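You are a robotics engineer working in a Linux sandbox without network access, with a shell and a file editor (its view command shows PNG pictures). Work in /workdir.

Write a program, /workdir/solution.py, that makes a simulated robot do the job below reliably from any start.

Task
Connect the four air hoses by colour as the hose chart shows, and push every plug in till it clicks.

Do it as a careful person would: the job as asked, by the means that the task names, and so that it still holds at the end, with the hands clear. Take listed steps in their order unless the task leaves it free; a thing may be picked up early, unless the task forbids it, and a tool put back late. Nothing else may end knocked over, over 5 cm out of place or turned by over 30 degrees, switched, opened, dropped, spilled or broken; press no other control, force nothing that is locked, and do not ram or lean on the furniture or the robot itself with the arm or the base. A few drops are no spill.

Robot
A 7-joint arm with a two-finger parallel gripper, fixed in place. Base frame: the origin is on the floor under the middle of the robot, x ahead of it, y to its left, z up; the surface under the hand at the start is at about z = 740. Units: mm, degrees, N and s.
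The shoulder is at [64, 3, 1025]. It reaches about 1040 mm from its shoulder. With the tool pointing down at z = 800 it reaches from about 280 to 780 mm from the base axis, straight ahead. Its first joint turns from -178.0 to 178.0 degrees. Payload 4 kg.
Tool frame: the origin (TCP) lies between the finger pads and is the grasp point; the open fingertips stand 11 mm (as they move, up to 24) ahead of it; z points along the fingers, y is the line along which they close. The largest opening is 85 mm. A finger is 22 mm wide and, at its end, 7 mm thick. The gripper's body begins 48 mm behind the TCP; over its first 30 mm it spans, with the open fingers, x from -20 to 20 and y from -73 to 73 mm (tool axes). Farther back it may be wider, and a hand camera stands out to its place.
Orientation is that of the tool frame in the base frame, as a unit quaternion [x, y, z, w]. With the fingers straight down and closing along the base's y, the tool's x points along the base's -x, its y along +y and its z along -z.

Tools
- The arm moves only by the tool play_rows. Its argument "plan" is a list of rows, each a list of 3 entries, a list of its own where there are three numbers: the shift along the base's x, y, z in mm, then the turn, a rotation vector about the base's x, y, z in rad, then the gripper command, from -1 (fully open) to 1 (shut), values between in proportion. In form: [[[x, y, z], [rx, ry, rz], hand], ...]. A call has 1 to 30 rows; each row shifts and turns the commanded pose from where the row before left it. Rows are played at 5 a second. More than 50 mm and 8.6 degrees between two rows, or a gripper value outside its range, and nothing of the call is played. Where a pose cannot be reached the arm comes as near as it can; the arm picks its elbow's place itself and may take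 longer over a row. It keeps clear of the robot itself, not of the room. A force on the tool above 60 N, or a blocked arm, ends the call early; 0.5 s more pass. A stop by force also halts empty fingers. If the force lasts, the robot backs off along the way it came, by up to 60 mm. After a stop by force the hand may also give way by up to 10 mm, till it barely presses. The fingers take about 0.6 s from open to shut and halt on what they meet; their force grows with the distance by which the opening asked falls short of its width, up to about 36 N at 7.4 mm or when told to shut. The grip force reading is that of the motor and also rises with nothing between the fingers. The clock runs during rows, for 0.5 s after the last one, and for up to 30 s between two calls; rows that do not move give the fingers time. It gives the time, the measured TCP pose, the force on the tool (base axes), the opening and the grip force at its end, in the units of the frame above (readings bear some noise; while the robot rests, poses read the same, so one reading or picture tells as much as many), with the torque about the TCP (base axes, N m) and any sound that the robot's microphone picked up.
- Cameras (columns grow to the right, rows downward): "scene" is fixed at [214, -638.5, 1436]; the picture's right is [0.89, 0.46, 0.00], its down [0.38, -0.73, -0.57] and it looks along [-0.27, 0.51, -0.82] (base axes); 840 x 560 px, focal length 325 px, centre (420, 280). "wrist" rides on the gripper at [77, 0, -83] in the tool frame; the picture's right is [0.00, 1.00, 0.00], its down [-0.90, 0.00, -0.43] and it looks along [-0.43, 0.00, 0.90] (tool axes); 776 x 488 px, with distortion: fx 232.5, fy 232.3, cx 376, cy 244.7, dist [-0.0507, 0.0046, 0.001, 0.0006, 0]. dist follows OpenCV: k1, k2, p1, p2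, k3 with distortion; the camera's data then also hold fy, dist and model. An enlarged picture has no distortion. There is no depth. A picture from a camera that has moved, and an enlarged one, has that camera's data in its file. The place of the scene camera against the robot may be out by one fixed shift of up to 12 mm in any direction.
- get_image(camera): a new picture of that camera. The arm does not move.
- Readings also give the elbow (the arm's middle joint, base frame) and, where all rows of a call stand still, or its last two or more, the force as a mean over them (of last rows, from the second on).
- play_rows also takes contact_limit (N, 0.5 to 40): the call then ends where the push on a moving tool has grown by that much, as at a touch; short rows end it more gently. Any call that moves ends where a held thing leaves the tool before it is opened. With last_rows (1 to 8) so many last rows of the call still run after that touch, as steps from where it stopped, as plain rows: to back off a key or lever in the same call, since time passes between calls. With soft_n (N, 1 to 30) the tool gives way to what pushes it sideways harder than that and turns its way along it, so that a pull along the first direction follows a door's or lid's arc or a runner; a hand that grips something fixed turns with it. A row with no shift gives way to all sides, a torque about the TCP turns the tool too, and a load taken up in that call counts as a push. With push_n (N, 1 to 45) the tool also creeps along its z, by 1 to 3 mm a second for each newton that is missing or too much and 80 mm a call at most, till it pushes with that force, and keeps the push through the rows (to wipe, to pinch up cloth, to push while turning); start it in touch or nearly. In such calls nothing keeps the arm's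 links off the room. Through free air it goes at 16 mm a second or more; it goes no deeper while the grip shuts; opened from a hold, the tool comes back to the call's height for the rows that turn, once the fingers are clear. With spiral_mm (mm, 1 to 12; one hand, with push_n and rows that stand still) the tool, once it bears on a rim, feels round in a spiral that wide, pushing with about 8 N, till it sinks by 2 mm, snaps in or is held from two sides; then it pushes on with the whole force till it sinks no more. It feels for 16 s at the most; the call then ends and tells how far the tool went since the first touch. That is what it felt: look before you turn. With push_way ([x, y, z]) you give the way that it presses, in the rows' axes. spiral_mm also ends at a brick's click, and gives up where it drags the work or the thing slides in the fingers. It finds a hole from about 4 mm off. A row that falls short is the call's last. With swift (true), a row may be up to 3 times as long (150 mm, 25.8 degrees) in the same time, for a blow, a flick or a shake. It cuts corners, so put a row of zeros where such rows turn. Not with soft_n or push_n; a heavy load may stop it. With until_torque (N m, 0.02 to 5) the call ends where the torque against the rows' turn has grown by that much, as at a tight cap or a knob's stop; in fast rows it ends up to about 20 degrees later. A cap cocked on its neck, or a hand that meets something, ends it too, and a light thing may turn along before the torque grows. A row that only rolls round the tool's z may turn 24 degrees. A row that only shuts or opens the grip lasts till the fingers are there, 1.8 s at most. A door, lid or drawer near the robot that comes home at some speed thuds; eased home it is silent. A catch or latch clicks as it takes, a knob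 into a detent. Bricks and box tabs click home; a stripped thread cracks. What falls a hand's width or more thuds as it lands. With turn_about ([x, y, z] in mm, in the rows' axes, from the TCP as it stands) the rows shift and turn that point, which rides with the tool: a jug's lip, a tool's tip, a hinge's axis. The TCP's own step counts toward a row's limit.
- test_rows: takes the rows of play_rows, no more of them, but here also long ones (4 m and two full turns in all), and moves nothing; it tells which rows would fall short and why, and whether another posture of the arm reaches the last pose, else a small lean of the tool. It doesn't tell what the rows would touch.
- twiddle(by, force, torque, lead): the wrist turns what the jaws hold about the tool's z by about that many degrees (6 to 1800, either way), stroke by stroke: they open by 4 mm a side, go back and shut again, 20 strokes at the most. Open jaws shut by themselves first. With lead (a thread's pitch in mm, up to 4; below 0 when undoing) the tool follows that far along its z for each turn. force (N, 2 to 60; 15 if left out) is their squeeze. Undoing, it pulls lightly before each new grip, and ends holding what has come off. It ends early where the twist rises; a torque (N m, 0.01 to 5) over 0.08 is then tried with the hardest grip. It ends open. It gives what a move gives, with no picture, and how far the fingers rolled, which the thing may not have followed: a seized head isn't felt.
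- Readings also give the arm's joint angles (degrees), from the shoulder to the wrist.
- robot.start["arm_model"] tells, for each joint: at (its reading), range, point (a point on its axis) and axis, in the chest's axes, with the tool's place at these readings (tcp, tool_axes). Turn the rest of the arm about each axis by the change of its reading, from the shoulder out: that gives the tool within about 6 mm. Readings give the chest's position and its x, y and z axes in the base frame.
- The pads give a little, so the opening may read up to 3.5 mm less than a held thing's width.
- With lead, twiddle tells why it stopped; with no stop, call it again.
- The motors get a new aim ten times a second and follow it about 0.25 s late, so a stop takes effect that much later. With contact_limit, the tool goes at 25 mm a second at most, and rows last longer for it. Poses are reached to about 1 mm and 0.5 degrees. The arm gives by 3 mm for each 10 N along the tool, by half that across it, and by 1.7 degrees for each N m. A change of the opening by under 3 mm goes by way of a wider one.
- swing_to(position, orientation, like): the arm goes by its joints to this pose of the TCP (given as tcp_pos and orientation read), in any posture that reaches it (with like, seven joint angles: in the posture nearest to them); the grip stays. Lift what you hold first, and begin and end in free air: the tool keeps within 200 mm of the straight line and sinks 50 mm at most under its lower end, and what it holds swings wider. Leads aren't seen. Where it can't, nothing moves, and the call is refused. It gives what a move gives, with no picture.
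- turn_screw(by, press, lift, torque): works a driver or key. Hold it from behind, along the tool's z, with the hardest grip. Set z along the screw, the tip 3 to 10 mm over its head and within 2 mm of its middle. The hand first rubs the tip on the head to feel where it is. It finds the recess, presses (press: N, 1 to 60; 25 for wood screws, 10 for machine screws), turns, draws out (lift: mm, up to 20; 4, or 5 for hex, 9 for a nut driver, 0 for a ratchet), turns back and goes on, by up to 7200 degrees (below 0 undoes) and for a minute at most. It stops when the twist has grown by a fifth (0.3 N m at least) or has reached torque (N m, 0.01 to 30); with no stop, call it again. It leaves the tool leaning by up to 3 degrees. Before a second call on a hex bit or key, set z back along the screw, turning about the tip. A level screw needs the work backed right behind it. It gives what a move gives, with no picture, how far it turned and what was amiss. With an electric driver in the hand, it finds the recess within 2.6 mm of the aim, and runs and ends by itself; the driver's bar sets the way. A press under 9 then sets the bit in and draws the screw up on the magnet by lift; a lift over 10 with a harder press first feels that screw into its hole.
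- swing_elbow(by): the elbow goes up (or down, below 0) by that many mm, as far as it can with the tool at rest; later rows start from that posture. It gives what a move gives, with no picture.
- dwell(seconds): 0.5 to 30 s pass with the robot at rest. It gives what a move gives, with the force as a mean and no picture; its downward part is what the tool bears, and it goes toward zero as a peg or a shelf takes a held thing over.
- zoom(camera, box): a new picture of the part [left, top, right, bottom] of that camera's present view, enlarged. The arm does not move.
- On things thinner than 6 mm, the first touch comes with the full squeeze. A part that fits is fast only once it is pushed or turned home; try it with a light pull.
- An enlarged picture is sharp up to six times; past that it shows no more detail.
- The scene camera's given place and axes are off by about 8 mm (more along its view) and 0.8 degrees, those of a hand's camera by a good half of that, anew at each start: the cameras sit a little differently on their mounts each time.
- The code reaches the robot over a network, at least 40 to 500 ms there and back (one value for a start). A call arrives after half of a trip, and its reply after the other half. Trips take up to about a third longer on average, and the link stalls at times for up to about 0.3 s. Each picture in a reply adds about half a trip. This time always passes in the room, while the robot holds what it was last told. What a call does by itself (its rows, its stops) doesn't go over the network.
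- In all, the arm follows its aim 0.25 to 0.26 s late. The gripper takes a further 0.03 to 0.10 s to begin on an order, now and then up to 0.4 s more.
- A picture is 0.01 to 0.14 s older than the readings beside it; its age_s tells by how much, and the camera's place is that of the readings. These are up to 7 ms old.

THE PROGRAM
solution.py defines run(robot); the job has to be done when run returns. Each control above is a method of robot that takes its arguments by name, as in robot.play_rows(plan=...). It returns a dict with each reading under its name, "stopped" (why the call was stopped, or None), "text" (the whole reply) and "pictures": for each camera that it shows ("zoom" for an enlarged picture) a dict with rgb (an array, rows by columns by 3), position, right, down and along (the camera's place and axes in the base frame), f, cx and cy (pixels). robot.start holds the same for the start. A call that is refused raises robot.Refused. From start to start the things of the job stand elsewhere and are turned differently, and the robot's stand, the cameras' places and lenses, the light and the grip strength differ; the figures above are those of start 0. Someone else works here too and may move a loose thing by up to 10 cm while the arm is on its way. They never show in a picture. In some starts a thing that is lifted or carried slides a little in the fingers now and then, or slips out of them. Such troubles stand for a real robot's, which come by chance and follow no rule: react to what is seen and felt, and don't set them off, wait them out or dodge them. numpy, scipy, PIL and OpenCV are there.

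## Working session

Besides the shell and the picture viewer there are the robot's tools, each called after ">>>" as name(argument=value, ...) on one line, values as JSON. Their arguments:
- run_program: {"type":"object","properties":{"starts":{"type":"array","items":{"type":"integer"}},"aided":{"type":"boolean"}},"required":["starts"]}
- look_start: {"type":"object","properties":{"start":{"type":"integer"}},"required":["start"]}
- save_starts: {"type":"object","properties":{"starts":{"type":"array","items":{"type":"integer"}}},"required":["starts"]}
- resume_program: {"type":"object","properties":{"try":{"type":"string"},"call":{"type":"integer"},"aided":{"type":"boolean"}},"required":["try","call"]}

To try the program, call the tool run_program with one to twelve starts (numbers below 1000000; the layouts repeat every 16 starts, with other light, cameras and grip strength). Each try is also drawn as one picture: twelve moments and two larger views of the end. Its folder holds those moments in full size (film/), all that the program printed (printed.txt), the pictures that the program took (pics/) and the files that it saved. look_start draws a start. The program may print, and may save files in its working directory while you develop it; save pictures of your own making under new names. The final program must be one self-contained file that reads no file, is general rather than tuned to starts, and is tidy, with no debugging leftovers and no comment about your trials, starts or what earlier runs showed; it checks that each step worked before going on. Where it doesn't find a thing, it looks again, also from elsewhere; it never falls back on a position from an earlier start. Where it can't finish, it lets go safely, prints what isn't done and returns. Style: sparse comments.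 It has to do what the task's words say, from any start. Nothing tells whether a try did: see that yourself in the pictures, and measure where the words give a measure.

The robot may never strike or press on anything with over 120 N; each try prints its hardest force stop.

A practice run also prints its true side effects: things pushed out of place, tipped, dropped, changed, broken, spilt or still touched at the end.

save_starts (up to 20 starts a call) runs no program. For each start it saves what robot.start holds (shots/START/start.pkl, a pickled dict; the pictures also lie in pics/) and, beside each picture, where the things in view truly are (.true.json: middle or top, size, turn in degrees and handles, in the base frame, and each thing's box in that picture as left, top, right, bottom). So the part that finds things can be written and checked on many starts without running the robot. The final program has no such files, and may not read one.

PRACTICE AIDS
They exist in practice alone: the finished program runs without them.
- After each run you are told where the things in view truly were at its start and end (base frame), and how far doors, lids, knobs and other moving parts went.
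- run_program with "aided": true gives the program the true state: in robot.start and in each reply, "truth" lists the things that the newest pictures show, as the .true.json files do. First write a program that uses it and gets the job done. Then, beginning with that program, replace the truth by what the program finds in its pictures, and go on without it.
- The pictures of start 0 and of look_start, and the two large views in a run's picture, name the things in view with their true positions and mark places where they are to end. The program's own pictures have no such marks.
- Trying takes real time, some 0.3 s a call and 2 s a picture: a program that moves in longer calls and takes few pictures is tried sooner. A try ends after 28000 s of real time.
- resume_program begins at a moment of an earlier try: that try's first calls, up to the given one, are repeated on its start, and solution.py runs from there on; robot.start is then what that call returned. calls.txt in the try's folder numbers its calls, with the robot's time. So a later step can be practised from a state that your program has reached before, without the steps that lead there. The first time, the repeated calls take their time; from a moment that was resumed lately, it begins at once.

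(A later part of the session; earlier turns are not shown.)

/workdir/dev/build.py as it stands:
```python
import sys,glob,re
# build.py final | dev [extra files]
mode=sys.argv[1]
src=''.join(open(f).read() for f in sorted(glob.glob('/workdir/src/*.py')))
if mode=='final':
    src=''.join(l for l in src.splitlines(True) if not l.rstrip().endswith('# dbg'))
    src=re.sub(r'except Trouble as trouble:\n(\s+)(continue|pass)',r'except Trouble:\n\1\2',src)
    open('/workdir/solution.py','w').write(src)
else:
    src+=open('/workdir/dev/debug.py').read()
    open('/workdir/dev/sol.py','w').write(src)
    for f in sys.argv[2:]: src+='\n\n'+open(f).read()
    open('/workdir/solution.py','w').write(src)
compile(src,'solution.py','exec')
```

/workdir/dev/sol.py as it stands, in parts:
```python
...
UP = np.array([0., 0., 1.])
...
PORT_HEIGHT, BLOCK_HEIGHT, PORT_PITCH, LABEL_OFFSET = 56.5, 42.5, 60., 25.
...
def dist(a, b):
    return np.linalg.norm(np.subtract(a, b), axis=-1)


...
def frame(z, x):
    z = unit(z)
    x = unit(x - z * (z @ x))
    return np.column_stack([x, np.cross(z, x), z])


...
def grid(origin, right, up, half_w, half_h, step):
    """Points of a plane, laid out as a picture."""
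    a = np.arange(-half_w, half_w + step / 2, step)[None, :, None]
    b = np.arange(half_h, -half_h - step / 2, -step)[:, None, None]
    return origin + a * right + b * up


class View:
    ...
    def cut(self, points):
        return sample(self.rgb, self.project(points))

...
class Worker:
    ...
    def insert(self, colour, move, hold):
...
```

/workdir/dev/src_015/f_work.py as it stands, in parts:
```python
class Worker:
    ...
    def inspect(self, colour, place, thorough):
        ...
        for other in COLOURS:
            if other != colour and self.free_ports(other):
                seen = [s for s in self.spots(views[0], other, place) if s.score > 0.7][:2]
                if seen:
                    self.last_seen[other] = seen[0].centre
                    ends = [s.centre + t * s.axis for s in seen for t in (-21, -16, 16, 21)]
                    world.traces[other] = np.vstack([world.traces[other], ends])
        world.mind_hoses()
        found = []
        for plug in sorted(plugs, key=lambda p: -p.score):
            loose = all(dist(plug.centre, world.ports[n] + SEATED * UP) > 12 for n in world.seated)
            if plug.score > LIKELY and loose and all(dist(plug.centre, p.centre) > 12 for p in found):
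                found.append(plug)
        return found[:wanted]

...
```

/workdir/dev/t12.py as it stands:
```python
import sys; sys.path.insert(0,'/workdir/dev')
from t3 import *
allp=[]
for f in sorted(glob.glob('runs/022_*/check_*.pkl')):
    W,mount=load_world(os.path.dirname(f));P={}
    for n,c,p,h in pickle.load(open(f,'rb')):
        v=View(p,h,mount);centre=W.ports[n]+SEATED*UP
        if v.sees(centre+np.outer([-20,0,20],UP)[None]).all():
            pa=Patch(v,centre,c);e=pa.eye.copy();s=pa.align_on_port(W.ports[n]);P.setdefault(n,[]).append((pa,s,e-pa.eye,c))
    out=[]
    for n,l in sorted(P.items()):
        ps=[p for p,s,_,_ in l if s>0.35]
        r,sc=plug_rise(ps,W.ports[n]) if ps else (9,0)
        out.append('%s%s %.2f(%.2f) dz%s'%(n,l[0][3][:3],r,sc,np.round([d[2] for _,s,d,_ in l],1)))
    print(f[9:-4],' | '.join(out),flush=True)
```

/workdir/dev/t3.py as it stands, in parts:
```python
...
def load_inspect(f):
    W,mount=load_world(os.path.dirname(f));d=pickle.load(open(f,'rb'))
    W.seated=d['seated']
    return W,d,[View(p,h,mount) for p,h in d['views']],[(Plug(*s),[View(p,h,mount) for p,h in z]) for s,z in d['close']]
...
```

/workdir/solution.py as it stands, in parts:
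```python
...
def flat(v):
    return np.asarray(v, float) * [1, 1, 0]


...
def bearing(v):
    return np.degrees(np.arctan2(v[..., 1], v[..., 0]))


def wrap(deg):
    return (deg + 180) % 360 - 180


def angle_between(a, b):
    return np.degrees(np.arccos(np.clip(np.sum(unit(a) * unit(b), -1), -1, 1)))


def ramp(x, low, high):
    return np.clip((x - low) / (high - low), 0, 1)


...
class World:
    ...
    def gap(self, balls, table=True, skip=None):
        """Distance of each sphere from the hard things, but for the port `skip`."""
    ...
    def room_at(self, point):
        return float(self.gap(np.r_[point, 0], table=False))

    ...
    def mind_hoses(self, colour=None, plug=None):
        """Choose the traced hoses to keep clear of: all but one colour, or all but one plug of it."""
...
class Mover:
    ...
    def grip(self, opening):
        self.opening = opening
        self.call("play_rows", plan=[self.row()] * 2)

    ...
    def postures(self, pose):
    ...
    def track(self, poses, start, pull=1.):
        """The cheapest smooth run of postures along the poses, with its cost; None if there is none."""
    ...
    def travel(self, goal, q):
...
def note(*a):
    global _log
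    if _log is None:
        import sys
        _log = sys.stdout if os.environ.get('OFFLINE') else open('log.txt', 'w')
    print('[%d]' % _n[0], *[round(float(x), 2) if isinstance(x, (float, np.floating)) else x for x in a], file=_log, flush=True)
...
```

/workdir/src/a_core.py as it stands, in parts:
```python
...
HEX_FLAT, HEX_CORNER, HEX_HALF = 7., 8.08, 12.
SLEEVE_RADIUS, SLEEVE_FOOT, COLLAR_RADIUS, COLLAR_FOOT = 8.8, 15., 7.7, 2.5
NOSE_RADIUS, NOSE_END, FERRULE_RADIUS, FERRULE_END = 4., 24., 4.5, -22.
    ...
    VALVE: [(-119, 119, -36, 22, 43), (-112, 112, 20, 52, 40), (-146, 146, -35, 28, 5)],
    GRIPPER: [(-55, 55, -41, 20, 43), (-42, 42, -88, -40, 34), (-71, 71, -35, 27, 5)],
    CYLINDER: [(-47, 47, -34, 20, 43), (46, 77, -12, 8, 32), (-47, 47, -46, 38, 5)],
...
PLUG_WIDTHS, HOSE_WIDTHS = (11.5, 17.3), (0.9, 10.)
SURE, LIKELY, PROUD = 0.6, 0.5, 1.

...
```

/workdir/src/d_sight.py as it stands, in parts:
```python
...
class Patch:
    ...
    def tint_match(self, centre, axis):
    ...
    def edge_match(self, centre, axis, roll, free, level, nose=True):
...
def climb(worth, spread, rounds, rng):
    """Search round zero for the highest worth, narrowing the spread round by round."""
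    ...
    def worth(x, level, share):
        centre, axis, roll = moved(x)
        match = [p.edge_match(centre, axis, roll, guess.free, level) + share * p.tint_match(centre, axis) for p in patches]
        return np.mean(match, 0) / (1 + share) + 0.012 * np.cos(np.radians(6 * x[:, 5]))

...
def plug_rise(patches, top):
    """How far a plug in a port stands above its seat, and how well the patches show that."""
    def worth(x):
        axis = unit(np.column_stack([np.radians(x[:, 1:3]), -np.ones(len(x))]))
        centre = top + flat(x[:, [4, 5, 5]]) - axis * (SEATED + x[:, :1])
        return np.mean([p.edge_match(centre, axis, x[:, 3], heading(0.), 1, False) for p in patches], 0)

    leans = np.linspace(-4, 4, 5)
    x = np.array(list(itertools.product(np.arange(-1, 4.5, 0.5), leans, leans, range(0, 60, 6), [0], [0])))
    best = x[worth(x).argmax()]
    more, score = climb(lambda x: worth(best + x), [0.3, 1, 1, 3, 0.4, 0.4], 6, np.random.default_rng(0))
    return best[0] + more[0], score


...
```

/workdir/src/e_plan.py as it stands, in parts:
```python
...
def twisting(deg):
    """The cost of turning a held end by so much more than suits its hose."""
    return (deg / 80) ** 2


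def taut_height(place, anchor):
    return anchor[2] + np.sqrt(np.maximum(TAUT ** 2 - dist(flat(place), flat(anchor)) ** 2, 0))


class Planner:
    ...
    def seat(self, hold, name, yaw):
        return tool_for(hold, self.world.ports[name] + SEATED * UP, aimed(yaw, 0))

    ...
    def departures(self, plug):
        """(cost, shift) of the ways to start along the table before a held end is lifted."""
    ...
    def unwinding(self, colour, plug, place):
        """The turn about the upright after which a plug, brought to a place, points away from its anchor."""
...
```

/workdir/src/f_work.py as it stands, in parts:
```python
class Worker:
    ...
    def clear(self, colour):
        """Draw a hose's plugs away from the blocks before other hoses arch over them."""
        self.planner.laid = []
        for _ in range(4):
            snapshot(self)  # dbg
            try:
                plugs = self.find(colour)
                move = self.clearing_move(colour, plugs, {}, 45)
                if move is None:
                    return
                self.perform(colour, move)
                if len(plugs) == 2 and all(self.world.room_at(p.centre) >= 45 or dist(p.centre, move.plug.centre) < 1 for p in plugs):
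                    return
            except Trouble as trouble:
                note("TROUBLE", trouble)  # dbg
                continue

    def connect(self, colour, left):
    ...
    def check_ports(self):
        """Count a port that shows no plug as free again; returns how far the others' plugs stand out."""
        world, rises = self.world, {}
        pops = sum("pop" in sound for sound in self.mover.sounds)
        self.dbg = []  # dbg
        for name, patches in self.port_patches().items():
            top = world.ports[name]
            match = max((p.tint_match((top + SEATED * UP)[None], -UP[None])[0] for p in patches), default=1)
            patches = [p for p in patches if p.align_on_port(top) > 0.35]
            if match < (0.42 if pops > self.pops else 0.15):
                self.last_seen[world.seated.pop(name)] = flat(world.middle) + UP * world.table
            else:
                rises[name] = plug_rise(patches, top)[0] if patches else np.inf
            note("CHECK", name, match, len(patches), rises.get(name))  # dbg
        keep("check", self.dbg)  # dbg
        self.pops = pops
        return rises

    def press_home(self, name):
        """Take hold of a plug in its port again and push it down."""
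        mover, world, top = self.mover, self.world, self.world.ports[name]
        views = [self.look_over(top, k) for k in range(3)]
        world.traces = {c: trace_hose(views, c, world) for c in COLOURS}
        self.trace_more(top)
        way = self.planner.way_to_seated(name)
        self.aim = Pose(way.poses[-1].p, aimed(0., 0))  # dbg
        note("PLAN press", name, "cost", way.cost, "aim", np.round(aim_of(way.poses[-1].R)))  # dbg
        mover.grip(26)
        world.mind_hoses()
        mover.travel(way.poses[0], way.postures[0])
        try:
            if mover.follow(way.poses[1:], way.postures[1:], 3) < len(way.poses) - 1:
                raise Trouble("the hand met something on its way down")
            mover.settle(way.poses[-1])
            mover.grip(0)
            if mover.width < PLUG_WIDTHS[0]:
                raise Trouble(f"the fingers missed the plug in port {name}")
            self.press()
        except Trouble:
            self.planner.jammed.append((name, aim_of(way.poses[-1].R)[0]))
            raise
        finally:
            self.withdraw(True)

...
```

```bash
cd /workdir && cat dev/top.py; python3 dev/brief.py runs/022_start7:0-330 | head -40; ls runs/022_start7 | grep -v truth | tr '\n' ' '
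```

```text
import sys; sys.path.insert(0,'/workdir/dev')
from t3 import *
# top.py cols files... : first view of each inspect, rectified
cols=int(sys.argv[1]);ims=[]
for f in sys.argv[2:]:
    W,d,views,close=load_inspect(f)
    u=(d['place']-W.middle)@W.right
    c=flat(W.middle)+UP*(W.table+8)+W.right*np.clip(u*0.5,-140,140)
    im=views[0].cut(grid(c,W.right,W.back,320,215,1.22))[:350,:524].copy()
    cv2.putText(im,f.split('/')[-2][4:]+' '+f[-7:-4],(3,14),0,0.5,(255,0,255),1)
    ims.append(im)
while len(ims)%cols:ims.append(np.zeros_like(ims[0]))
cv2.imwrite('/workdir/dev/t.png',np.vstack([np.hstack(ims[i:i+cols]) for i in range(0,len(ims),cols)])[...,::-1])
== runs/022_start7
[72] P red - 4.25 50/1 from (-76,-217,7|-27|0.78) to (-181,-140,17|15)
[81] down [0.59 0.1 3.5 ]  ! fingers met something beside the plug
[95] P red - 5.67 30/-1 from (-76,-217,7|-27|0.78) to (-181,-140,17|15)
[104] down [ 0.97 -0.79 6.07]  ~3 ! fingers met something beside the plug
[119] P red - 6.81 30/1 from (-76,-217,7|-27|0.79) to (-181,-140,17|15)
[128] down [0.77 0.86 5.27]  ! fingers met something beside the plug
[151] P red - 1.42 0/1 lead 38.0 from (-109,-200,7|-27) to (-207,-147,17|15)
[180] P red 2 1.99 55/1 from (-97,-255,7|-10|0.68) to (60,-0,91|155) OK
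[216] P red A 3.02 45/1 from (-122,-181,10|161,-17|0.74) to (-35,-160,90|-135)
[224] TROUBLE a hose lies right beside the red plug
[235] P red - 2.21 -25/1 lead 38.0 from (-86,-193,12|161) to (-156,-93,17|-165)
[265] P red A 1.54 55/1 from (-185,-102,7|-179|0.75) to (-35,-160,90|-135) OK
[304] P green 3 2.58 45/1 from (385,-200,7|175|0.70) to (120,-0,91|5) OK
calls.txt check_601.pkl check_829.pkl film film.png hover_199.pkl hover_283.pkl hover_321.pkl hover_357.pkl hover_423.pkl hover_493.pkl hover_531.pkl hover_564.pkl inspect_045.pkl inspect_060.pkl inspect_072.pkl inspect_095.pkl inspect_119.pkl inspect_142.pkl inspect_180.pkl inspect_216.pkl inspect_235.pkl inspect_265.pkl inspect_304.pkl inspect_338.pkl inspect_376.pkl inspect_404.pkl inspect_442.pkl inspect_473.pkl inspect_513.pkl inspect_547.pkl log.txt more_151.pkl more_616.pkl more_640.pkl more_664.pkl more_688.pkl more_714.pkl more_739.pkl more_763.pkl more_790.pkl near_079.pkl near_101.pkl near_126.pkl near_157.pkl near_186.pkl near_220.pkl near_240.pkl near_270.pkl near_309.pkl near_344.pkl near_381.pkl near_410.pkl near_447.pkl near_478.pkl near_518.pkl near_552.pkl pics printed.txt snap_033.pkl snap_045.pkl snap_060.pkl snap_083.pkl snap_107.pkl snap_130.pkl snap_168.pkl snap_206.pkl snap_224.pkl snap_252.pkl snap_290.pkl snap_328.pkl snap_364.pkl snap_392.pkl snap_430.pkl snap_461.pkl snap_500.pkl snap_538.pkl solution.py start.pkl trace.txt world_033.pkl 
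```

```bash
cd /workdir && sed -n 30,69p dev/t3.py && cat > dev/t13.py <<'E'
import sys; sys.path.insert(0,'/workdir/dev')
from t3 import *
ims=[]
for f in sys.argv[1:]:
    W,d,views,close=load_inspect(f)
    c=(W.ports['A']+W.ports['B'])/2-UP*PORT_HEIGHT-W.back*35
    for v in views:
        ax=frame(c-v.pos,W.right)
        pts=grid(c+20*UP,ax[:,0],-ax[:,1],90,90,0.35)
        im=v.cut(pts).copy()
        def loc(p):
            q=(p-v.pos)@ax;r=dist(c+20*UP,v.pos);cc=(c+20*UP-v.pos)@ax
            return ((q[...,:2]*cc[2]/q[...,2:]-cc[:2]+90)/0.35).astype(int)
        for ce,a,h in W.boxes[3:6]:
            cs=np.array(list(itertools.product((-1,1),repeat=3)));P=loc(ce+(cs*h)@a.T)
            for i in range(8):
                for j in range(i):
                    if abs(cs[i]-cs[j]).sum()==2 and (cs[i,2]>0 or cs[j,2]>0): cv2.line(im,tuple(map(int,P[i])),tuple(map(int,P[j])),(255,0,255),1)
        ims.append(im)
cv2.imwrite('dev/t.png',np.vstack([np.hstack(ims[i:i+3]) for i in range(0,len(ims),3)])[...,::-1])
E
python3 dev/t13.py runs/022_start7/inspect_072.pkl; python3 - <<'E'
import cv2,numpy as np,pickle
a=cv2.imread('/workdir/dev/t.png')
ims=[cv2.resize(pickle.load(open('/workdir/runs/022_start7/near_%s.pkl'%n,'rb'))['view'][0]['rgb'][...,::-1],(a.shape[1]//3,324)) for n in ('079','101','126')]
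cv2.imwrite('/workdir/dev/t.png',np.vstack([a,np.hstack(ims)]))
E
```

```text
    c=plugs[0].centre if centre is None else centre
    ax=frame(c-view.pos,view.axes[:,0]);rg=dist(c,view.pos)
    im=view.cut(grid(c,ax[:,0],-ax[:,1],half,half,step)).copy()
    def L(p):
        q=(p-view.pos)@ax;return tuple(((q[:2]*rg/q[2]+half)/step).round().astype(int).tolist())
    for p,col in zip(plugs,[(255,255,0),(255,0,255),(0,255,255)]):
        s=unit(np.cross(p.axis,p.free));u=np.cross(s,p.axis)
        C=[np.cos(np.radians(p.roll+60*k))*s+np.sin(np.radians(p.roll+60*k))*u for k in range(7)]
        si=unit(view.pos-p.centre)
        for k in range(6):
            if (C[k]+C[k+1])@si>0:
                q=[p.centre+e*p.axis*12+8.08*C[j] for e,j in ((-1,k),(1,k),(1,k+1),(-1,k+1))]
                cv2.polylines(im,[np.array([L(x) for x in q])],True,col,1)
        cv2.circle(im,L(p.centre+24*p.axis),3,col,-1)
    return im
COL={'red':(255,0,0),'green':(0,200,0),'blue':(0,80,255),'black':(255,0,255)}
def load_inspect(f):
    W,mount=load_world(os.path.dirname(f));d=pickle.load(open(f,'rb'))
    W.seated=d['seated']
    return W,d,[View(p,h,mount) for p,h in d['views']],[(Plug(*s),[View(p,h,mount) for p,h in z]) for s,z in d['close']]
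def show_cloud(W,views,traces,size=(776,488)):
    pts=grid(flat(W.middle)+UP*(W.table+8),W.right,W.back,465,292,1.2)
    top=views[0].cut(pts)[:488,:776].copy()//2+100
    side=np.full((200,776,3),230,np.uint8);side[190]=0;side[190-int(57/1.2)]=160
    for c,P in traces.items():
        u=(P-W.middle)@W.right;v=(P-W.middle)@W.back;z=P[:,2]-W.table
        for a,b,h in zip(u,v,z):
            cv2.circle(top,(int((a+465)/1.2),int((292-b)/1.2)),1,COL[c],-1);cv2.circle(side,(int((a+465)/1.2),int(190-h/1.7)),1,COL[c],-1)
    return np.vstack([top,side])
class Dummy:
    class Refused(Exception): pass
def offline(f):
    d=os.path.dirname(f);r=Dummy();r.start=pickle.load(open(d+'/start.pkl','rb'))
    w=Worker(r);o=pickle.load(open(glob.glob(d+'/world_*.pkl')[0],'rb'))
    W=w.world;W.set_ports(o['ports'],o['back']);W.set_chart(o['chart']);w.links=o['links'];w.mover.mount=o['mount']
    _,i,views,close=load_inspect(f);W.seated=i['seated']
    W.traces={c:trace_hose(views,c,W) for c in COLOURS}
    w.mover.state=dict(r.start);w.mover.state['joint angles']=i['joints'];w.mover.state['width']=28
    plugs=[fit_plug(z,s,i['colour'],W) for s,z in close]
    return w,i['colour'],[p for p in plugs if p.score>0.5]
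```

View /workdir/dev/t.png

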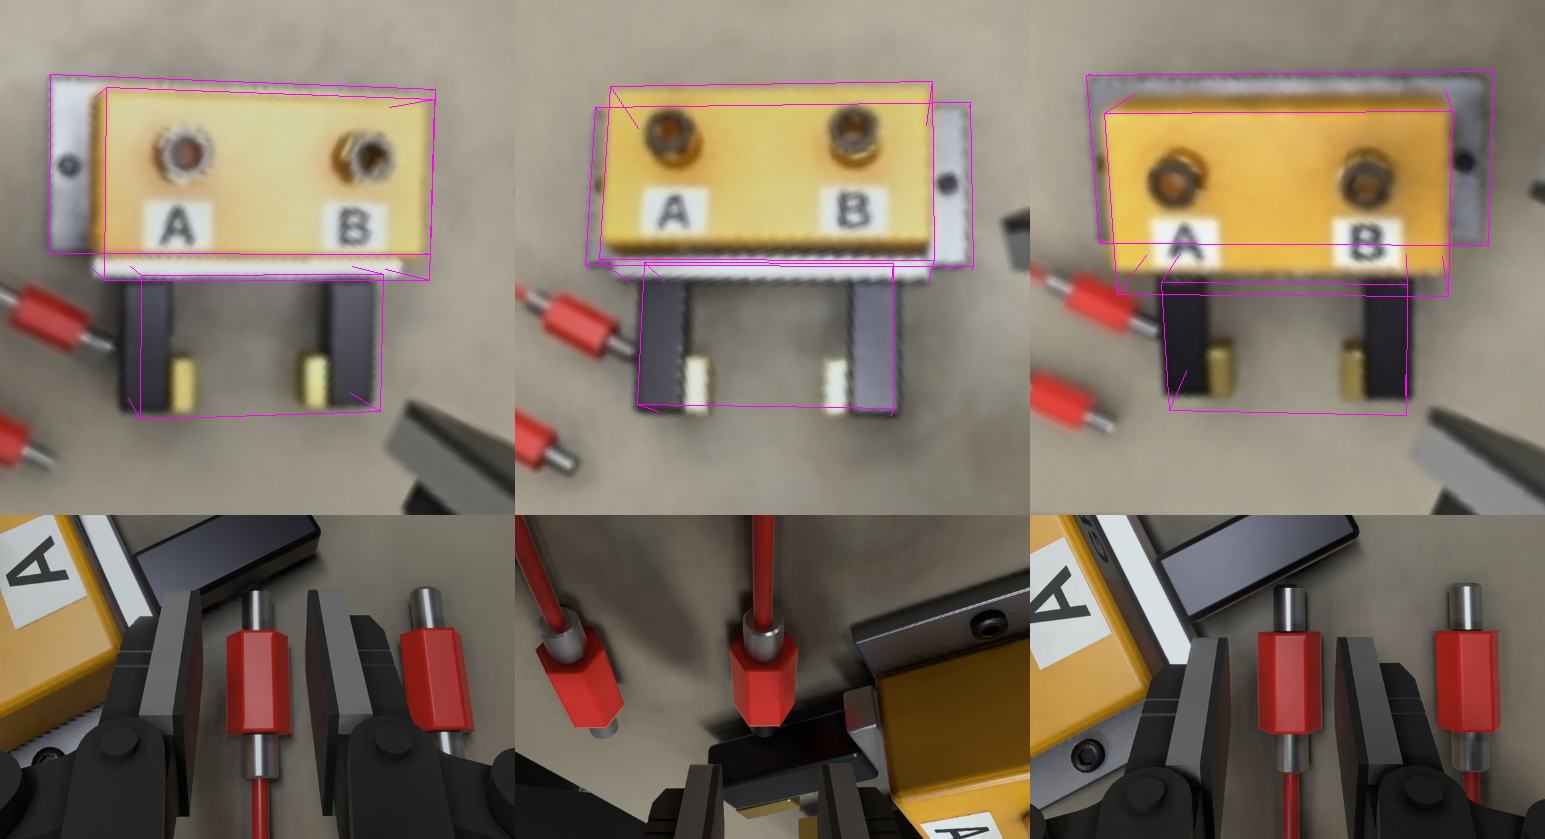

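```bash
cd /workdir && sed -i 's/GRIPPER: \[(-55, 55, -41, 20, 43), (-42, 42, -88, -40, 34), (-71, 71, -35, 27, 5)\]/GRIPPER: [(-56, 56, -38, 20, 43), (-56, 56, -47, -36, 34), (-45, 45, -88, -40, 32), (-71, 71, -35, 27, 5)]/; s/SLEEVE_RADIUS, SLEEVE_FOOT, COLLAR_RADIUS, COLLAR_FOOT = 8.8, 15., 7.7, 2.5/SLEEVE_RADIUS, SLEEVE_FOOT, COLLAR_RADIUS, COLLAR_FOOT = 8.8, 16., 7.7, 3.5/; s/SURE, LIKELY, PROUD = 0.6, 0.5, 1\./SURE, LIKELY, PROUD = 0.6, 0.5, 0.8/' src/a_core.py && python3 dev/build.py dev && python3 dev/t12.py | sed 's/ dz\[[^]]*\]//g; s/([0-9.]*)//g' ; python3 dev/brief.py runs/022_start12:0-860
```

```text
start11/check_652 1blu -0.29 | 2red -0.29 | 3gre -0.24 | 4bla 0.00 | Ared -0.02 | Bbla 0.53 | Cblu 0.08 | Dgre -0.19
start11/check_881 1blu 0.20 | 2red 0.03 | 3gre -0.18 | 4bla -0.11 | Ared 0.40 | Bbla 0.38 | Cblu 0.38 | Dgre -0.28
start12/check_1078 1blu -0.15 | 2red 0.23 | 3gre -0.37 | 4bla -0.58 | Ared -0.28 | Bbla -0.19 | Cblu 0.02 | Dgre 0.62
start12/check_1132 1blu -0.20 | 2red -0.92 | 3gre -0.54 | 4bla -0.43 | Ared -0.24 | Bbla -0.17 | Cblu 0.07 | Dgre 0.50
start12/check_852 1blu -0.42 | 2red -0.12 | 3gre -0.49 | 4bla -0.46 | Ared -0.11 | Bbla -0.04 | Cblu 0.08 | Dgre 0.35
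start4/check_1006 1blu -0.23 | 2red -0.22 | 3gre -0.47 | 4bla -0.58 | Ared 0.43 | Bbla 0.52 | Cblu 0.24 | Dgre 0.33
start4/check_728 1blu 0.32 | 2red 0.19 | 3gre -0.46 | 4bla -0.37 | Ared 0.64 | Bbla 0.07 | Cblu 0.07 | Dgre 0.19
start4/check_951 1blu -0.12 | 2red -0.22 | 3gre -0.40 | 4bla 1.61 | Ared 0.78 | Bbla 0.24 | Cblu -0.01 | Dgre 0.30
start6/check_585 1blu -0.04 | 2red -0.19 | 3gre 0.05 | 4bla 0.18 | Ared 0.44 | Bbla 0.17 | Cblu 0.10 | Dgre -0.06
start6/check_816 1blu -0.20 | 2red -0.23 | 3gre -0.27 | 4bla -0.16 | Ared 0.08 | Bbla 0.26 | Cblu 0.17 | Dgre 0.11
start7/check_601 1blu -0.93 | 2red -0.35 | 3gre -0.18 | 4bla 0.17 | Ared -0.03 | Bbla -0.29 | Cblu 0.02 | Dgre 0.21
start7/check_829 1blu -0.49 | 2red -0.37 | 3gre -0.19 | 4bla -0.13 | Ared 0.17 | Bbla -0.44 | Cblu 0.37 | Dgre 0.55
start9/check_643 1blu -0.18 | 2red 0.03 | 3gre -0.28 | 4bla -0.21 | Ared -0.02 | Bbla 0.39 | Cblu 0.18 | Dgre 0.38
start9/check_869 1blu -0.05 | 2red -0.08 | 3gre -0.10 | 4bla 0.04 | Ared -0.20 | Bbla 0.18 | Cblu 0.24 | Dgre 0.01
== runs/022_start12
[139] P red 2 4.35 22/1 from (-199,-166,7|14|0.69) to (60,-0,91|-155)
[147] TROUBLE a hose lies right beside the red plug
[159] P red 2 4.77 22/1 from (-210,-122,7|14|0.72) to (60,-0,91|-35) OK
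[194] P red A 3.31 22/-1 from (-140,-136,7|-124|0.71) to (-36,-160,91|-125) OK
[230] P green 3 2.62 35/-1 from (294,-225,7|-160|0.76) to (120,-0,90|-95)
[238] stopped the held thing left the tool [-0.5 -0.4 1.2] 0.2 ! green end slipped in the fingers
[254] P green 3 3.39 45/1 from (286,-218,7|-165|0.78) to (120,-0,90|-95) OK
[288] P green - 1.89 0/-1 lead 62.0 from (243,-100,7|-75) to (316,-129,17|-15)
[318] P green D 3.1 22/1 from (362,-150,7|-50|0.69) to (209,-161,91|-35) OK
[355] P blue - 11.15 -25/-1 from (-184,-4,7|-1|0.77) to (-182,-20,17|-15)
[384] P blue - 1.01 -25/-1 from (-183,-18,7|-13|0.74) to (-182,-220,17|-15)
[412] P blue 1 5.87 22/-1 from (-182,-218,7|-37|0.79) to (0,0,91|-135)
[430] pushed 14 [ 1.97 1.74 -0.47] [-0.9 0.8 1.2] [None] SANK 16.1
[431] pushed 20 [2.17 1.84 0.23] [-7.5 5.8 19.8] [None] - 16.1
[438] pushed 14 [ 2.87 2.04 -0.57] [-6.8 4.4 11.8] [None] - 14.1
[439] pushed 20 [2.87 2.14 1.13] [-10.9 7.6 19.4] [None] - 14.1 ! blue plug did not click into port 1
[465] P blue 1 4.18 55/1 from (-205,52,7|106|0.71) to (0,0,91|-155)
[477] stopped - [-0.5 0.2 -0.7] 16.0
[478] stopped - [ 0.6 0.4 -0.9] 16.0
[479] stopped - [-0.3 0.4 -0.1] 16.0
[480] stopped - [ 1.2 -0.5 0.2] 16.0
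[481] stopped - [ 0.3 -0.2 0.2] 16.0
[482] stopped - [-0.2 0.2 0.1] 16.0 ! blue end was held up on its way
[508] P blue 1 7.67 35/-1 from (-207,50,7|112|0.75) to (0,0,91|-85)
[530] pushed 14 [ 1. 1.99 -1.06] [-0.8 0.3 -0.1] [None] SANK 15.7
[531] pushed 20 [-0.9 1.75 0.44] [-4.2 3.4 20.8] [None] - 15.7
[538] pushed 14 [ 0.92 1.27 -1.16] [0.2 1.7 1. ] [None] SANK 15.7
[539] pushed 20 [-0.81 1.55 0.94] [-4.1 4.4 19.8] [None] - 15.7 ! blue plug did not click into port 1
[579] P blue 1 12.09 45/-1 from (-209,48,7|81|0.71) to (0,0,91|-85) OK
[627] P black - 6.55 25/1 lead 242.0 from (552,-49,7|42) to (482,-144,17|105)
[673] P black - 5.47 30/1 from (13,-110,19|36,-39|0.62) to (-182,-220,17|45)
[704] P black 4 7.15 45/-1 from (-167,-109,12|51,-12|0.65) to (180,-1,90|-65)
[713] stopped the held thing left the tool [ 0.1 -1.4 0.7] 0.0 ! black end slipped in the fingers
[729] P black 4 2.66 55/1 from (-169,-109,11|49,-6|0.63) to (180,-1,90|-65) OK
[764] P blue C 7.14 22/-1 from (-174,-136,7|-2|0.71) to (149,-160,91|-135) OK
[801] P black B 5.33 10/-1 from (-76,-80,18|-148,-40|0.62) to (24,-160,90|-105) OK
[852] CHECK 2:1.04/2 A:0.94/3 3:0.51/3 D:1.46/3 1:0.69/3 4:0.54/2 C:1.15/3 B:0.94/3
```

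```bash
cd /workdir && sed -i 's/SURE, LIKELY, PROUD = 0.6, 0.5, 0.8/SURE, LIKELY, PROUD = 0.6, 0.5, 0.9/' src/a_core.py && cp -r src dev/src_022 && python3 dev/build.py final && awk 'length>120{print FILENAME": "FNR": "length}' solution.py | wc -l; grep -nv '# dbg$' src/*.py | awk -F: '{l=$0; sub(/^[^:]*:[^:]*:/,"",l); if(length(l)>120) print $1":"$2": "l}'; python3 -m pyflakes solution.py; python3 - <<'E'
import ast,re,collections
s=open('/workdir/solution.py').read();t=ast.parse(s)
names=[]
for n in ast.walk(t):
    if isinstance(n,(ast.FunctionDef,ast.ClassDef)): names.append(n.name)
    if isinstance(n,ast.Name) and isinstance(n.ctx,ast.Store): names.append(n.id)
    if isinstance(n,ast.Attribute) and isinstance(n.ctx,ast.Store): names.append(n.attr)
    if isinstance(n,ast.alias): names.append(n.asname or n.name)
for n in set(names):
    if len(re.findall(r'\b'+re.escape(n)+r'\b',s))<2: print('unused',n)
for f in ast.walk(t):
    if isinstance(f,ast.FunctionDef):
        st={n.id for n in ast.walk(f) if isinstance(n,ast.Name) and isinstance(n.ctx,ast.Store)}|{a.arg for a in f.args.args}
        ld={n.id for n in ast.walk(f) if isinstance(n,ast.Name) and isinstance(n.ctx,ast.Load)}
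        if st-ld-{'_'}: print(f.name,st-ld-{'_'})
print(len(s.splitlines()))
E
```

```text
10
src/d_sight.py:148:         match = [p.edge_match(centre, axis, roll, guess.free, level) + share * p.tint_match(centre, axis) for p in patches]
src/d_sight.py:152:     x = best + np.array([[0, t, 0, 0, 0, roll] for t in np.linspace(-1, 1, 21) * spread[1] for roll in range(-30, 30, 5)])
src/e_plan.py:149:         found = [(high + twisting(x) + leave + 0.1 * (1 - a + b) + 0.5 * side, rise, taut, x + move.easy, first, a, b, side)
src/e_plan.py:164:             tops = [max(world.middle[2] + rise, 0 if taut is None else taut_height(pose.p, taut)) for pose in (start, end)]
src/e_plan.py:211:             run = np.isfinite(cost) and world.gap(hand, skip=name).min() > 5 and self.mover.track(poses, self.mover.joints, 0.3)
src/e_plan.py:245:         """The best way to take a plug and put it straight into the first port, or None; and what the port alone costs."""
src/e_plan.py:285:                 cost += 2 * ramp(dist(centre, anchor), 240, 120) + angle_between(flat(port - anchor), flat(centre - anchor)) / 120
src/e_plan.py:324:                     easy = self.unwinding(colour, plug, place.centre) + wrap(bearing(place.axis) - bearing(place.centre - anchor))
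src/f_work.py:69:         plugs = [p._replace(score=p.score + 0.06 * (dist(own, p.centre - 36 * p.axis).min(initial=99) < 8)) for p in plugs]
src/f_work.py:371:                 if len(plugs) == 2 and all(self.world.room_at(p.centre) >= 45 or dist(p.centre, move.plug.centre) < 1 for p in plugs):
2072
python3.13: No module named pyflakes
```

```bash
cd /workdir && sed -n '474,484p' runs/022_start12/trace.txt | cut -c1-330; sed -n '476,479p' runs/022_start12/calls.txt | cut -c1-500; grep -c 'out of reach\|fell short' runs/022_*/trace.txt
```

```text
474 1150 play_rows {'plan': 4, 'contact_limit': 4} 1201.5 [816.3, -293.3, 863.4] [-0.6, 0.2, -1.3] 16.0 [-32  59 -28  81 -57 -28  67] {}
475 1154 play_rows {'plan': 7, 'contact_limit': 4} 1205.6 [784.1, -314.7, 896.2] [-0.2, -0.4, -0.3] 16.0 [ -51   65  -61   64 -116  -42  163] {}
476 1154 swing_to {} None None None None [] {'refused': 'it found no way there; nothing moved'}
477 1156 play_rows {'plan': 8, 'contact_limit': 4} 1207.7 [770.5, -320.6, 896.0] [-0.5, 0.2, -0.7] 16.0 [-52  78 -90  54 -98 -67 175] {'out of reach, approa': 'row 3 (row 3: joint 7 at its end (1 is at the shoulder); short by 4.0 '}
478 1157 play_rows {'plan': 7, 'contact_limit': 4} 1208.9 [770.2, -321.1, 895.9] [0.6, 0.4, -0.9] 16.0 [-51  81 -98  54 -90 -72 175] {'out of reach, approa': 'row 2 (row 2: joint 7 at its end (1 is at the shoulder); short by 4.0 '}
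479 1158 play_rows {'plan': 7, 'contact_limit': 4} 1210.0 [770.4, -321.3, 897.3] [-0.3, 0.4, -0.1] 16.0 [-51  81 -98  53 -90 -72 176] {'out of reach, approa': 'row 2 (row 2: joint 7 at its end (1 is at the shoulder); short by 4.0 '}
480 1159 play_rows {'plan': 7, 'contact_limit': 4} 1211.2 [770.0, -321.1, 896.5] [1.2, -0.5, 0.2] 16.0 [ -51   82 -100   54  -88  -73  176] {'out of reach, approa': 'row 2 (row 2: joint 7 at its end (1 is at the shoulder); short by 4.0 '}
481 1160 play_rows {'plan': 7, 'contact_limit': 4} 1212.3 [768.7, -321.1, 896.0] [0.3, -0.2, 0.2] 16.0 [ -51   82 -101   53  -87  -74  176] {'out of reach, approa': 'row 2 (row 2: joint 7 at its end (1 is at the shoulder); short by 3.0 '}
482 1161 play_rows {'plan': 7, 'contact_limit': 4} 1213.5 [770.4, -321.3, 896.9] [-0.2, 0.2, 0.1] 16.0 [ -51   82 -101   53  -87  -74  175] {'out of reach, approa': 'row 2 (row 2: joint 7 at its end (1 is at the shoulder); short by 4.0 '}
483 1163 play_rows {'plan': 8, 'contact_limit': 4} 1216.5 [816.6, -293.7, 897.5] [-0.1, -0.4, -0.4] 16.0 [-49  86 -90  79 -44 -66 110] {}
484 1166 swing_to {} 1219.5 [816.1, -294.2, 897.0] [-0.6, -0.5, -0.5] 16.0 [-39  60 -42  80 -63 -35  82] {}
476 1207.7 s play_rows
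477 1208.9 s play_rows
478 1210.0 s play_rows
479 1211.2 s play_rows
runs/022_start11/trace.txt:0
runs/022_start12/trace.txt:6
runs/022_start4/trace.txt:0
runs/022_start6/trace.txt:0
runs/022_start7/trace.txt:0
runs/022_start9/trace.txt:0
```

```bash
cd /workdir && python3 - <<'E'
def sub(p,pairs):
    s=open(p).read()
    for a,b in pairs:
        assert s.count(a)==1,(p,a,s.count(a))
        s=s.replace(a,b)
    open(p,'w').write(s)
sub('src/d_sight.py',[
("""        match = [p.edge_match(centre, axis, roll, guess.free, level) + share * p.tint_match(centre, axis) for p in patches]
""","""        match = [p.edge_match(centre, axis, roll, guess.free, level) + share * p.tint_match(centre, axis)
                 for p in patches]
"""),
("""    x = best + np.array([[0, t, 0, 0, 0, roll] for t in np.linspace(-1, 1, 21) * spread[1] for roll in range(-30, 30, 5)])
""","""    x = best + np.array([[0, t * spread[1], 0, 0, 0, roll]
                         for t in np.linspace(-1, 1, 21) for roll in range(-30, 30, 5)])
"""),
('''    """How far a plug in a port stands above its seat, and how well the patches show that."""''','''    """How far a plug in a port stands above its seat."""'''),
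("""    more, score = climb(lambda x: worth(best + x), [0.3, 1, 1, 3, 0.4, 0.4], 6, np.random.default_rng(0))
    return best[0] + more[0], score
""","""    more = climb(lambda x: worth(best + x), [0.3, 1, 1, 3, 0.4, 0.4], 6, np.random.default_rng(0))[0]
    return best[0] + more[0]
"""),
])
sub('src/e_plan.py',[
("""        found = [(high + twisting(x) + leave + 0.1 * (1 - a + b) + 0.5 * side, rise, taut, x + move.easy, first, a, b, side)
                 for (high, rise, taut), x, (leave, first), a, b, side in itertools.product(
                     heights, extras, self.departures(move.plug), (1, 0), (0, 1), (0, 1) if move.port else (0,))]
""","""        found = []
        for (high, rise, taut), x, (leave, first), a, b, side in itertools.product(
                heights, extras, self.departures(move.plug), (1, 0), (0, 1), (0, 1) if move.port else (0,)):
            cost = high + twisting(x) + leave + 0.1 * (1 - a + b) + 0.5 * side
            found.append((cost, rise, taut, x + move.easy, first, a, b, side))
"""),
("""            tops = [max(world.middle[2] + rise, 0 if taut is None else taut_height(pose.p, taut)) for pose in (start, end)]
""","""            tops = [max(world.middle[2] + rise, 0 if taut is None else taut_height(pose.p, taut))
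                    for pose in (start, end)]
"""),
("""            run = np.isfinite(cost) and world.gap(hand, skip=name).min() > 5 and self.mover.track(poses, self.mover.joints, 0.3)
""","""            roomy = np.isfinite(cost) and world.gap(hand, skip=name).min() > 5
            run = roomy and self.mover.track(poses, self.mover.joints, 0.3)
"""),
('''"""The best way to take a plug and put it straight into the first port, or None; and what the port alone costs."""''',
 '''"""The best move of a plug straight into the first port, or None; and what the port alone costs."""'''),
("""                cost += 2 * ramp(dist(centre, anchor), 240, 120) + angle_between(flat(port - anchor), flat(centre - anchor)) / 120
""","""                cost += 2 * ramp(dist(centre, anchor), 240, 120)
                cost += angle_between(flat(port - anchor), flat(centre - anchor)) / 120
"""),
("""                    easy = self.unwinding(colour, plug, place.centre) + wrap(bearing(place.axis) - bearing(place.centre - anchor))
""","""                    askew = wrap(bearing(place.axis) - bearing(place.centre - anchor))
                    easy = self.unwinding(colour, plug, place.centre) + askew
"""),
])
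sub('src/f_work.py',[
("""        plugs = [p._replace(score=p.score + 0.06 * (dist(own, p.centre - 36 * p.axis).min(initial=99) < 8)) for p in plugs]
""","""        tailed = [dist(own, p.centre - 36 * p.axis).min(initial=99) < 8 for p in plugs]
        plugs = [p._replace(score=p.score + 0.06 * tail) for p, tail in zip(plugs, tailed)]
"""),
("""                if len(plugs) == 2 and all(self.world.room_at(p.centre) >= 45 or dist(p.centre, move.plug.centre) < 1 for p in plugs):
                    return
            except Trouble as trouble:
                note("TROUBLE", trouble)  # dbg
                continue
""","""                left = [p for p in plugs if dist(p.centre, move.plug.centre) > 1]
                if len(plugs) == 2 and all(self.world.room_at(p.centre) >= 45 for p in left):
                    return
            except Trouble as trouble:
                note("TROUBLE", trouble)  # dbg
                print("Setback:", trouble)
"""),
("""                note("TROUBLE", trouble)  # dbg
                pass
""","""                note("TROUBLE", trouble)  # dbg
                print("Setback:", trouble)
"""),
("""                    note("TROUBLE", trouble)  # dbg
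                    continue
""","""                    note("TROUBLE", trouble)  # dbg
                    print("Setback:", trouble)
"""),
("plug_rise(patches, top)[0] if patches","plug_rise(patches, top) if patches"),
("""        mover.grip(26)
        world.mind_hoses()
        mover.travel(way.poses[0], way.postures[0])
""","""        print(f"Pressing the plug in port {name} again.")
        mover.grip(26)
        world.mind_hoses()
        mover.travel(way.poses[0], way.postures[0])
"""),
])
E
sed -i 's/r,sc=plug_rise(ps,W.ports\[n\]) if ps else (9,0)/r,sc=(plug_rise(ps,W.ports[n]) if ps else 9),0/' dev/t12.py
python3 dev/build.py final && awk 'length>120' solution.py | wc -l; python3 dev/build.py dev
```

```text
0
```

>>> run_program(starts=[17,29,30,31,16,19])

```text
start 17: the program ran to its end; ended at 1886 s after 724 calls; force stops 0; side effects: none; picture: runs/023_start17/film.png
truly, at the start (base frame, mm): blue air hose middle [546.0, -340.0, 743.0]; blue hose plug middle [431.0, -376.0, 747.0], turned 28.0 degrees; blue hose plug middle [452.0, -416.0, 747.0], turned 28.0 degrees; red air hose middle [513.0, -196.0, 743.0]; red hose plug middle [464.0, -305.0, 747.0], turned 112.0 degrees; red hose plug middle [497.0, -315.0, 747.0], turned 58.0 degrees; green air hose middle [248.0, -724.0, 743.0]; green hose plug middle [247.0, -604.0, 747.0], turned -1.0 degrees; green hose plug middle [292.0, -612.0, 747.0], turned -100.0 degrees; black air hose middle [75.0, -696.0, 743.0]; black hose plug middle [184.0, -644.0, 747.0], turned -50.0 degrees; black hose plug middle [195.0, -688.0, 747.0], turned 80.0 degrees
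truly, at the end (base frame, mm): blue air hose middle [389.0, -490.0, 835.0]; blue hose plug middle [469.0, -512.0, 807.0], turned 47.0 degrees; blue hose plug middle [250.0, -505.0, 807.0], turned -65.0 degrees; red air hose middle [357.0, -485.0, 815.0]; red hose plug middle [427.0, -554.0, 807.0], turned 38.0 degrees; red hose plug middle [381.0, -375.0, 807.0], turned 147.0 degrees; green air hose middle [314.0, -522.0, 823.0]; green hose plug middle [385.0, -597.0, 807.0], turned 39.0 degrees; green hose plug middle [208.0, -547.0, 807.0], turned -66.0 degrees; black air hose middle [390.0, -520.0, 836.0]; black hose plug middle [342.0, -639.0, 807.0], turned 28.0 degrees; black hose plug middle [339.0, -416.0, 807.0], turned -41.0 degrees
Setback: the blue end was held up on its way
Setback: the fingers met something beside the plug
Setback: the fingers did not close on the green end alone
Setback: the blue end slipped in the fingers

start 29: the program ran to its end; ended at 1425 s after 594 calls; force stops 0; side effects: none; picture: runs/023_start29/film.png
truly, at the start (base frame, mm): blue air hose middle [787.0, -276.0, 743.0]; blue hose plug middle [673.0, -313.0, 747.0], turned 30.0 degrees; blue hose plug middle [694.0, -352.0, 747.0], turned 29.0 degrees; red air hose middle [559.0, -110.0, 743.0]; red hose plug middle [448.0, -156.0, 747.0], turned 59.0 degrees; red hose plug middle [473.0, -194.0, 747.0], turned 31.0 degrees; green air hose middle [30.0, -568.0, 743.0]; green hose plug middle [121.0, -490.0, 747.0], turned 28.0 degrees; green hose plug middle [144.0, -529.0, 747.0], turned -5.0 degrees; black air hose middle [276.0, -719.0, 743.0]; black hose plug middle [337.0, -615.0, 747.0], turned 47.0 degrees; black hose plug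 middle [371.0, -645.0, 747.0], turned 14.0 degrees
truly, at the end (base frame, mm): blue air hose middle [432.0, -483.0, 839.0]; blue hose plug middle [540.0, -441.0, 807.0], turned 58.0 degrees; blue hose plug middle [322.0, -434.0, 807.0], turned 79.0 degrees; red air hose middle [527.0, -392.0, 819.0]; red hose plug middle [452.0, -304.0, 807.0], turned 30.0 degrees; red hose plug middle [498.0, -484.0, 807.0], turned 170.0 degrees; green air hose middle [372.0, -554.0, 819.0]; green hose plug middle [279.0, -477.0, 807.0], turned 50.0 degrees; green hose plug middle [455.0, -526.0, 807.0], turned -41.0 degrees; black air hose middle [456.0, -453.0, 881.0]; black hose plug middle [410.0, -346.0, 807.0], turned 51.0 degrees; black hose plug middle [413.0, -569.0, 808.0], turned -2.0 degrees

start 30: the program ran to its end; ended at 1490 s after 595 calls; force stops 0; side effects: none; picture: runs/023_start30/film.png
truly, at the start (base frame, mm): blue air hose middle [809.0, -407.0, 743.0]; blue hose plug middle [689.0, -406.0, 747.0], turned 12.0 degrees; blue hose plug middle [697.0, -450.0, 747.0], turned 11.0 degrees; red air hose middle [728.0, -212.0, 743.0]; red hose plug middle [608.0, -206.0, 747.0], turned 33.0 degrees; red hose plug middle [614.0, -250.0, 747.0], turned 5.0 degrees; green air hose middle [78.0, -586.0, 743.0]; green hose plug middle [181.0, -525.0, 747.0], turned -7.0 degrees; green hose plug middle [197.0, -567.0, 747.0], turned -18.0 degrees; black air hose middle [259.0, -737.0, 743.0]; black hose plug middle [285.0, -619.0, 747.0], turned 65.0 degrees; black hose plug middle [326.0, -637.0, 747.0], turned 32.0 degrees
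truly, at the end (base frame, mm): blue air hose middle [466.0, -514.0, 863.0]; blue hose plug middle [356.0, -470.0, 807.0], turned 84.0 degrees; blue hose plug middle [576.0, -476.0, 807.0], turned 96.0 degrees; red air hose middle [454.0, -451.0, 837.0]; red hose plug middle [533.0, -519.0, 807.0], turned 58.0 degrees; red hose plug middle [487.0, -339.0, 807.0], turned 149.0 degrees; green air hose middle [428.0, -479.0, 849.0]; green hose plug middle [491.0, -562.0, 807.0], turned 28.0 degrees; green hose plug middle [314.0, -512.0, 807.0], turned -55.0 degrees; black air hose middle [447.0, -518.0, 871.0]; black hose plug middle [448.0, -604.0, 807.0], turned 10.0 degrees; black hose plug middle [445.0, -381.0, 807.0], turned -88.0 degrees

start 31: the program ran to its end; ended at 1500 s after 577 calls; force stops 0; side effects: none; picture: runs/023_start31/film.png
truly, at the start (base frame, mm): blue air hose middle [713.0, -291.0, 743.0]; blue hose plug middle [593.0, -296.0, 747.0], turned 14.0 degrees; blue hose plug middle [603.0, -340.0, 747.0], turned 13.0 degrees; red air hose middle [532.0, -104.0, 743.0]; red hose plug middle [447.0, -189.0, 747.0], turned 81.0 degrees; red hose plug middle [484.0, -214.0, 747.0], turned 53.0 degrees; green air hose middle [224.0, -645.0, 744.0]; green hose plug middle [221.0, -525.0, 747.0], turned 154.0 degrees; green hose plug middle [265.0, -532.0, 747.0], turned 174.0 degrees; black air hose middle [257.0, -717.0, 744.0]; black hose plug middle [363.0, -660.0, 747.0], turned -150.0 degrees; black hose plug middle [377.0, -703.0, 747.0], turned 24.0 degrees
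truly, at the end (base frame, mm): blue air hose middle [428.0, -467.0, 855.0]; blue hose plug middle [540.0, -441.0, 807.0], turned 69.0 degrees; blue hose plug middle [321.0, -434.0, 807.0], turned -120.0 degrees; red air hose middle [420.0, -417.0, 832.0]; red hose plug middle [498.0, -484.0, 808.0], turned 40.0 degrees; red hose plug middle [452.0, -304.0, 807.0], turned 145.0 degrees; green air hose middle [382.0, -445.0, 843.0]; green hose plug middle [455.0, -526.0, 807.0], turned 38.0 degrees; green hose plug middle [278.0, -477.0, 807.0], turned -1.0 degrees; black air hose middle [418.0, -455.0, 855.0]; black hose plug middle [412.0, -569.0, 807.0], turned 11.0 degrees; black hose plug middle [409.0, -346.0, 807.0], turned 17.0 degrees
Setback: a hose lies right beside the green plug

start 16: the program ran to its end; ended at 1107 s after 402 calls; force stops 0; side effects: none; picture: runs/023_start16/film.png
truly, at the start (base frame, mm): blue air hose middle [580.0, -82.0, 743.0]; blue hose plug middle [516.0, -185.0, 747.0], turned 56.0 degrees; blue hose plug middle [558.0, -201.0, 747.0], turned 77.0 degrees; red air hose middle [586.0, -14.0, 744.0]; red hose plug middle [480.0, -72.0, 747.0], turned 113.0 degrees; red hose plug middle [509.0, -107.0, 747.0], turned -156.0 degrees; green air hose middle [99.0, -559.0, 743.0]; green hose plug middle [89.0, -439.0, 747.0], turned 92.0 degrees; green hose plug middle [133.0, -444.0, 747.0], turned 29.0 degrees; black air hose middle [150.0, -646.0, 752.0]; black hose plug middle [185.0, -531.0, 747.0], turned 160.0 degrees; black hose plug middle [217.0, -548.0, 747.0], turned 151.0 degrees
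truly, at the end (base frame, mm): blue air hose middle [390.0, -377.0, 856.0]; blue hose plug middle [285.0, -328.0, 807.0], turned -31.0 degrees; blue hose plug middle [505.0, -335.0, 807.0], turned 145.0 degrees; red air hose middle [494.0, -285.0, 824.0]; red hose plug middle [416.0, -197.0, 807.0], turned 27.0 degrees; red hose plug middle [463.0, -378.0, 807.0], turned 179.0 degrees; green air hose middle [340.0, -448.0, 820.0]; green hose plug middle [243.0, -371.0, 807.0], turned 46.0 degrees; green hose plug middle [420.0, -420.0, 807.0], turned -11.0 degrees; black air hose middle [417.0, -349.0, 839.0]; black hose plug middle [377.0, -463.0, 807.0], turned -30.0 degrees; black hose plug middle [374.0, -240.0, 807.0], turned -97.0 degrees

start 19: the program ran to its end; ended at 1341 s after 527 calls; force stops 0; side effects: none; picture: runs/023_start19/film.png
truly, at the start (base frame, mm): blue air hose middle [711.0, -323.0, 743.0]; blue hose plug middle [596.0, -355.0, 747.0], turned 27.0 degrees; blue hose plug middle [615.0, -396.0, 747.0], turned 27.0 degrees; red air hose middle [598.0, -222.0, 743.0]; red hose plug middle [495.0, -284.0, 747.0], turned 67.0 degrees; red hose plug middle [525.0, -317.0, 747.0], turned 39.0 degrees; green air hose middle [22.0, -701.0, 743.0]; green hose plug middle [127.0, -642.0, 747.0], turned 17.0 degrees; green hose plug middle [141.0, -685.0, 747.0], turned -16.0 degrees; black air hose middle [70.0, -550.0, 743.0]; black hose plug middle [182.0, -505.0, 747.0], turned 9.0 degrees; black hose plug middle [191.0, -549.0, 747.0], turned -23.0 degrees
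truly, at the end (base frame, mm): blue air hose middle [394.0, -518.0, 855.0]; blue hose plug middle [286.0, -470.0, 807.0], turned 72.0 degrees; blue hose plug middle [505.0, -477.0, 807.0], turned 62.0 degrees; red air hose middle [479.0, -429.0, 807.0]; red hose plug middle [417.0, -338.0, 807.0], turned -17.0 degrees; red hose plug middle [463.0, -519.0, 807.0], turned 171.0 degrees; green air hose middle [355.0, -476.0, 839.0]; green hose plug middle [420.0, -562.0, 807.0], turned 24.0 degrees; green hose plug middle [243.0, -512.0, 807.0], turned -19.0 degrees; black air hose middle [344.0, -507.0, 861.0]; black hose plug middle [373.0, -381.0, 807.0], turned 82.0 degrees; black hose plug middle [378.0, -604.0, 807.0], turned -55.0 degrees
```

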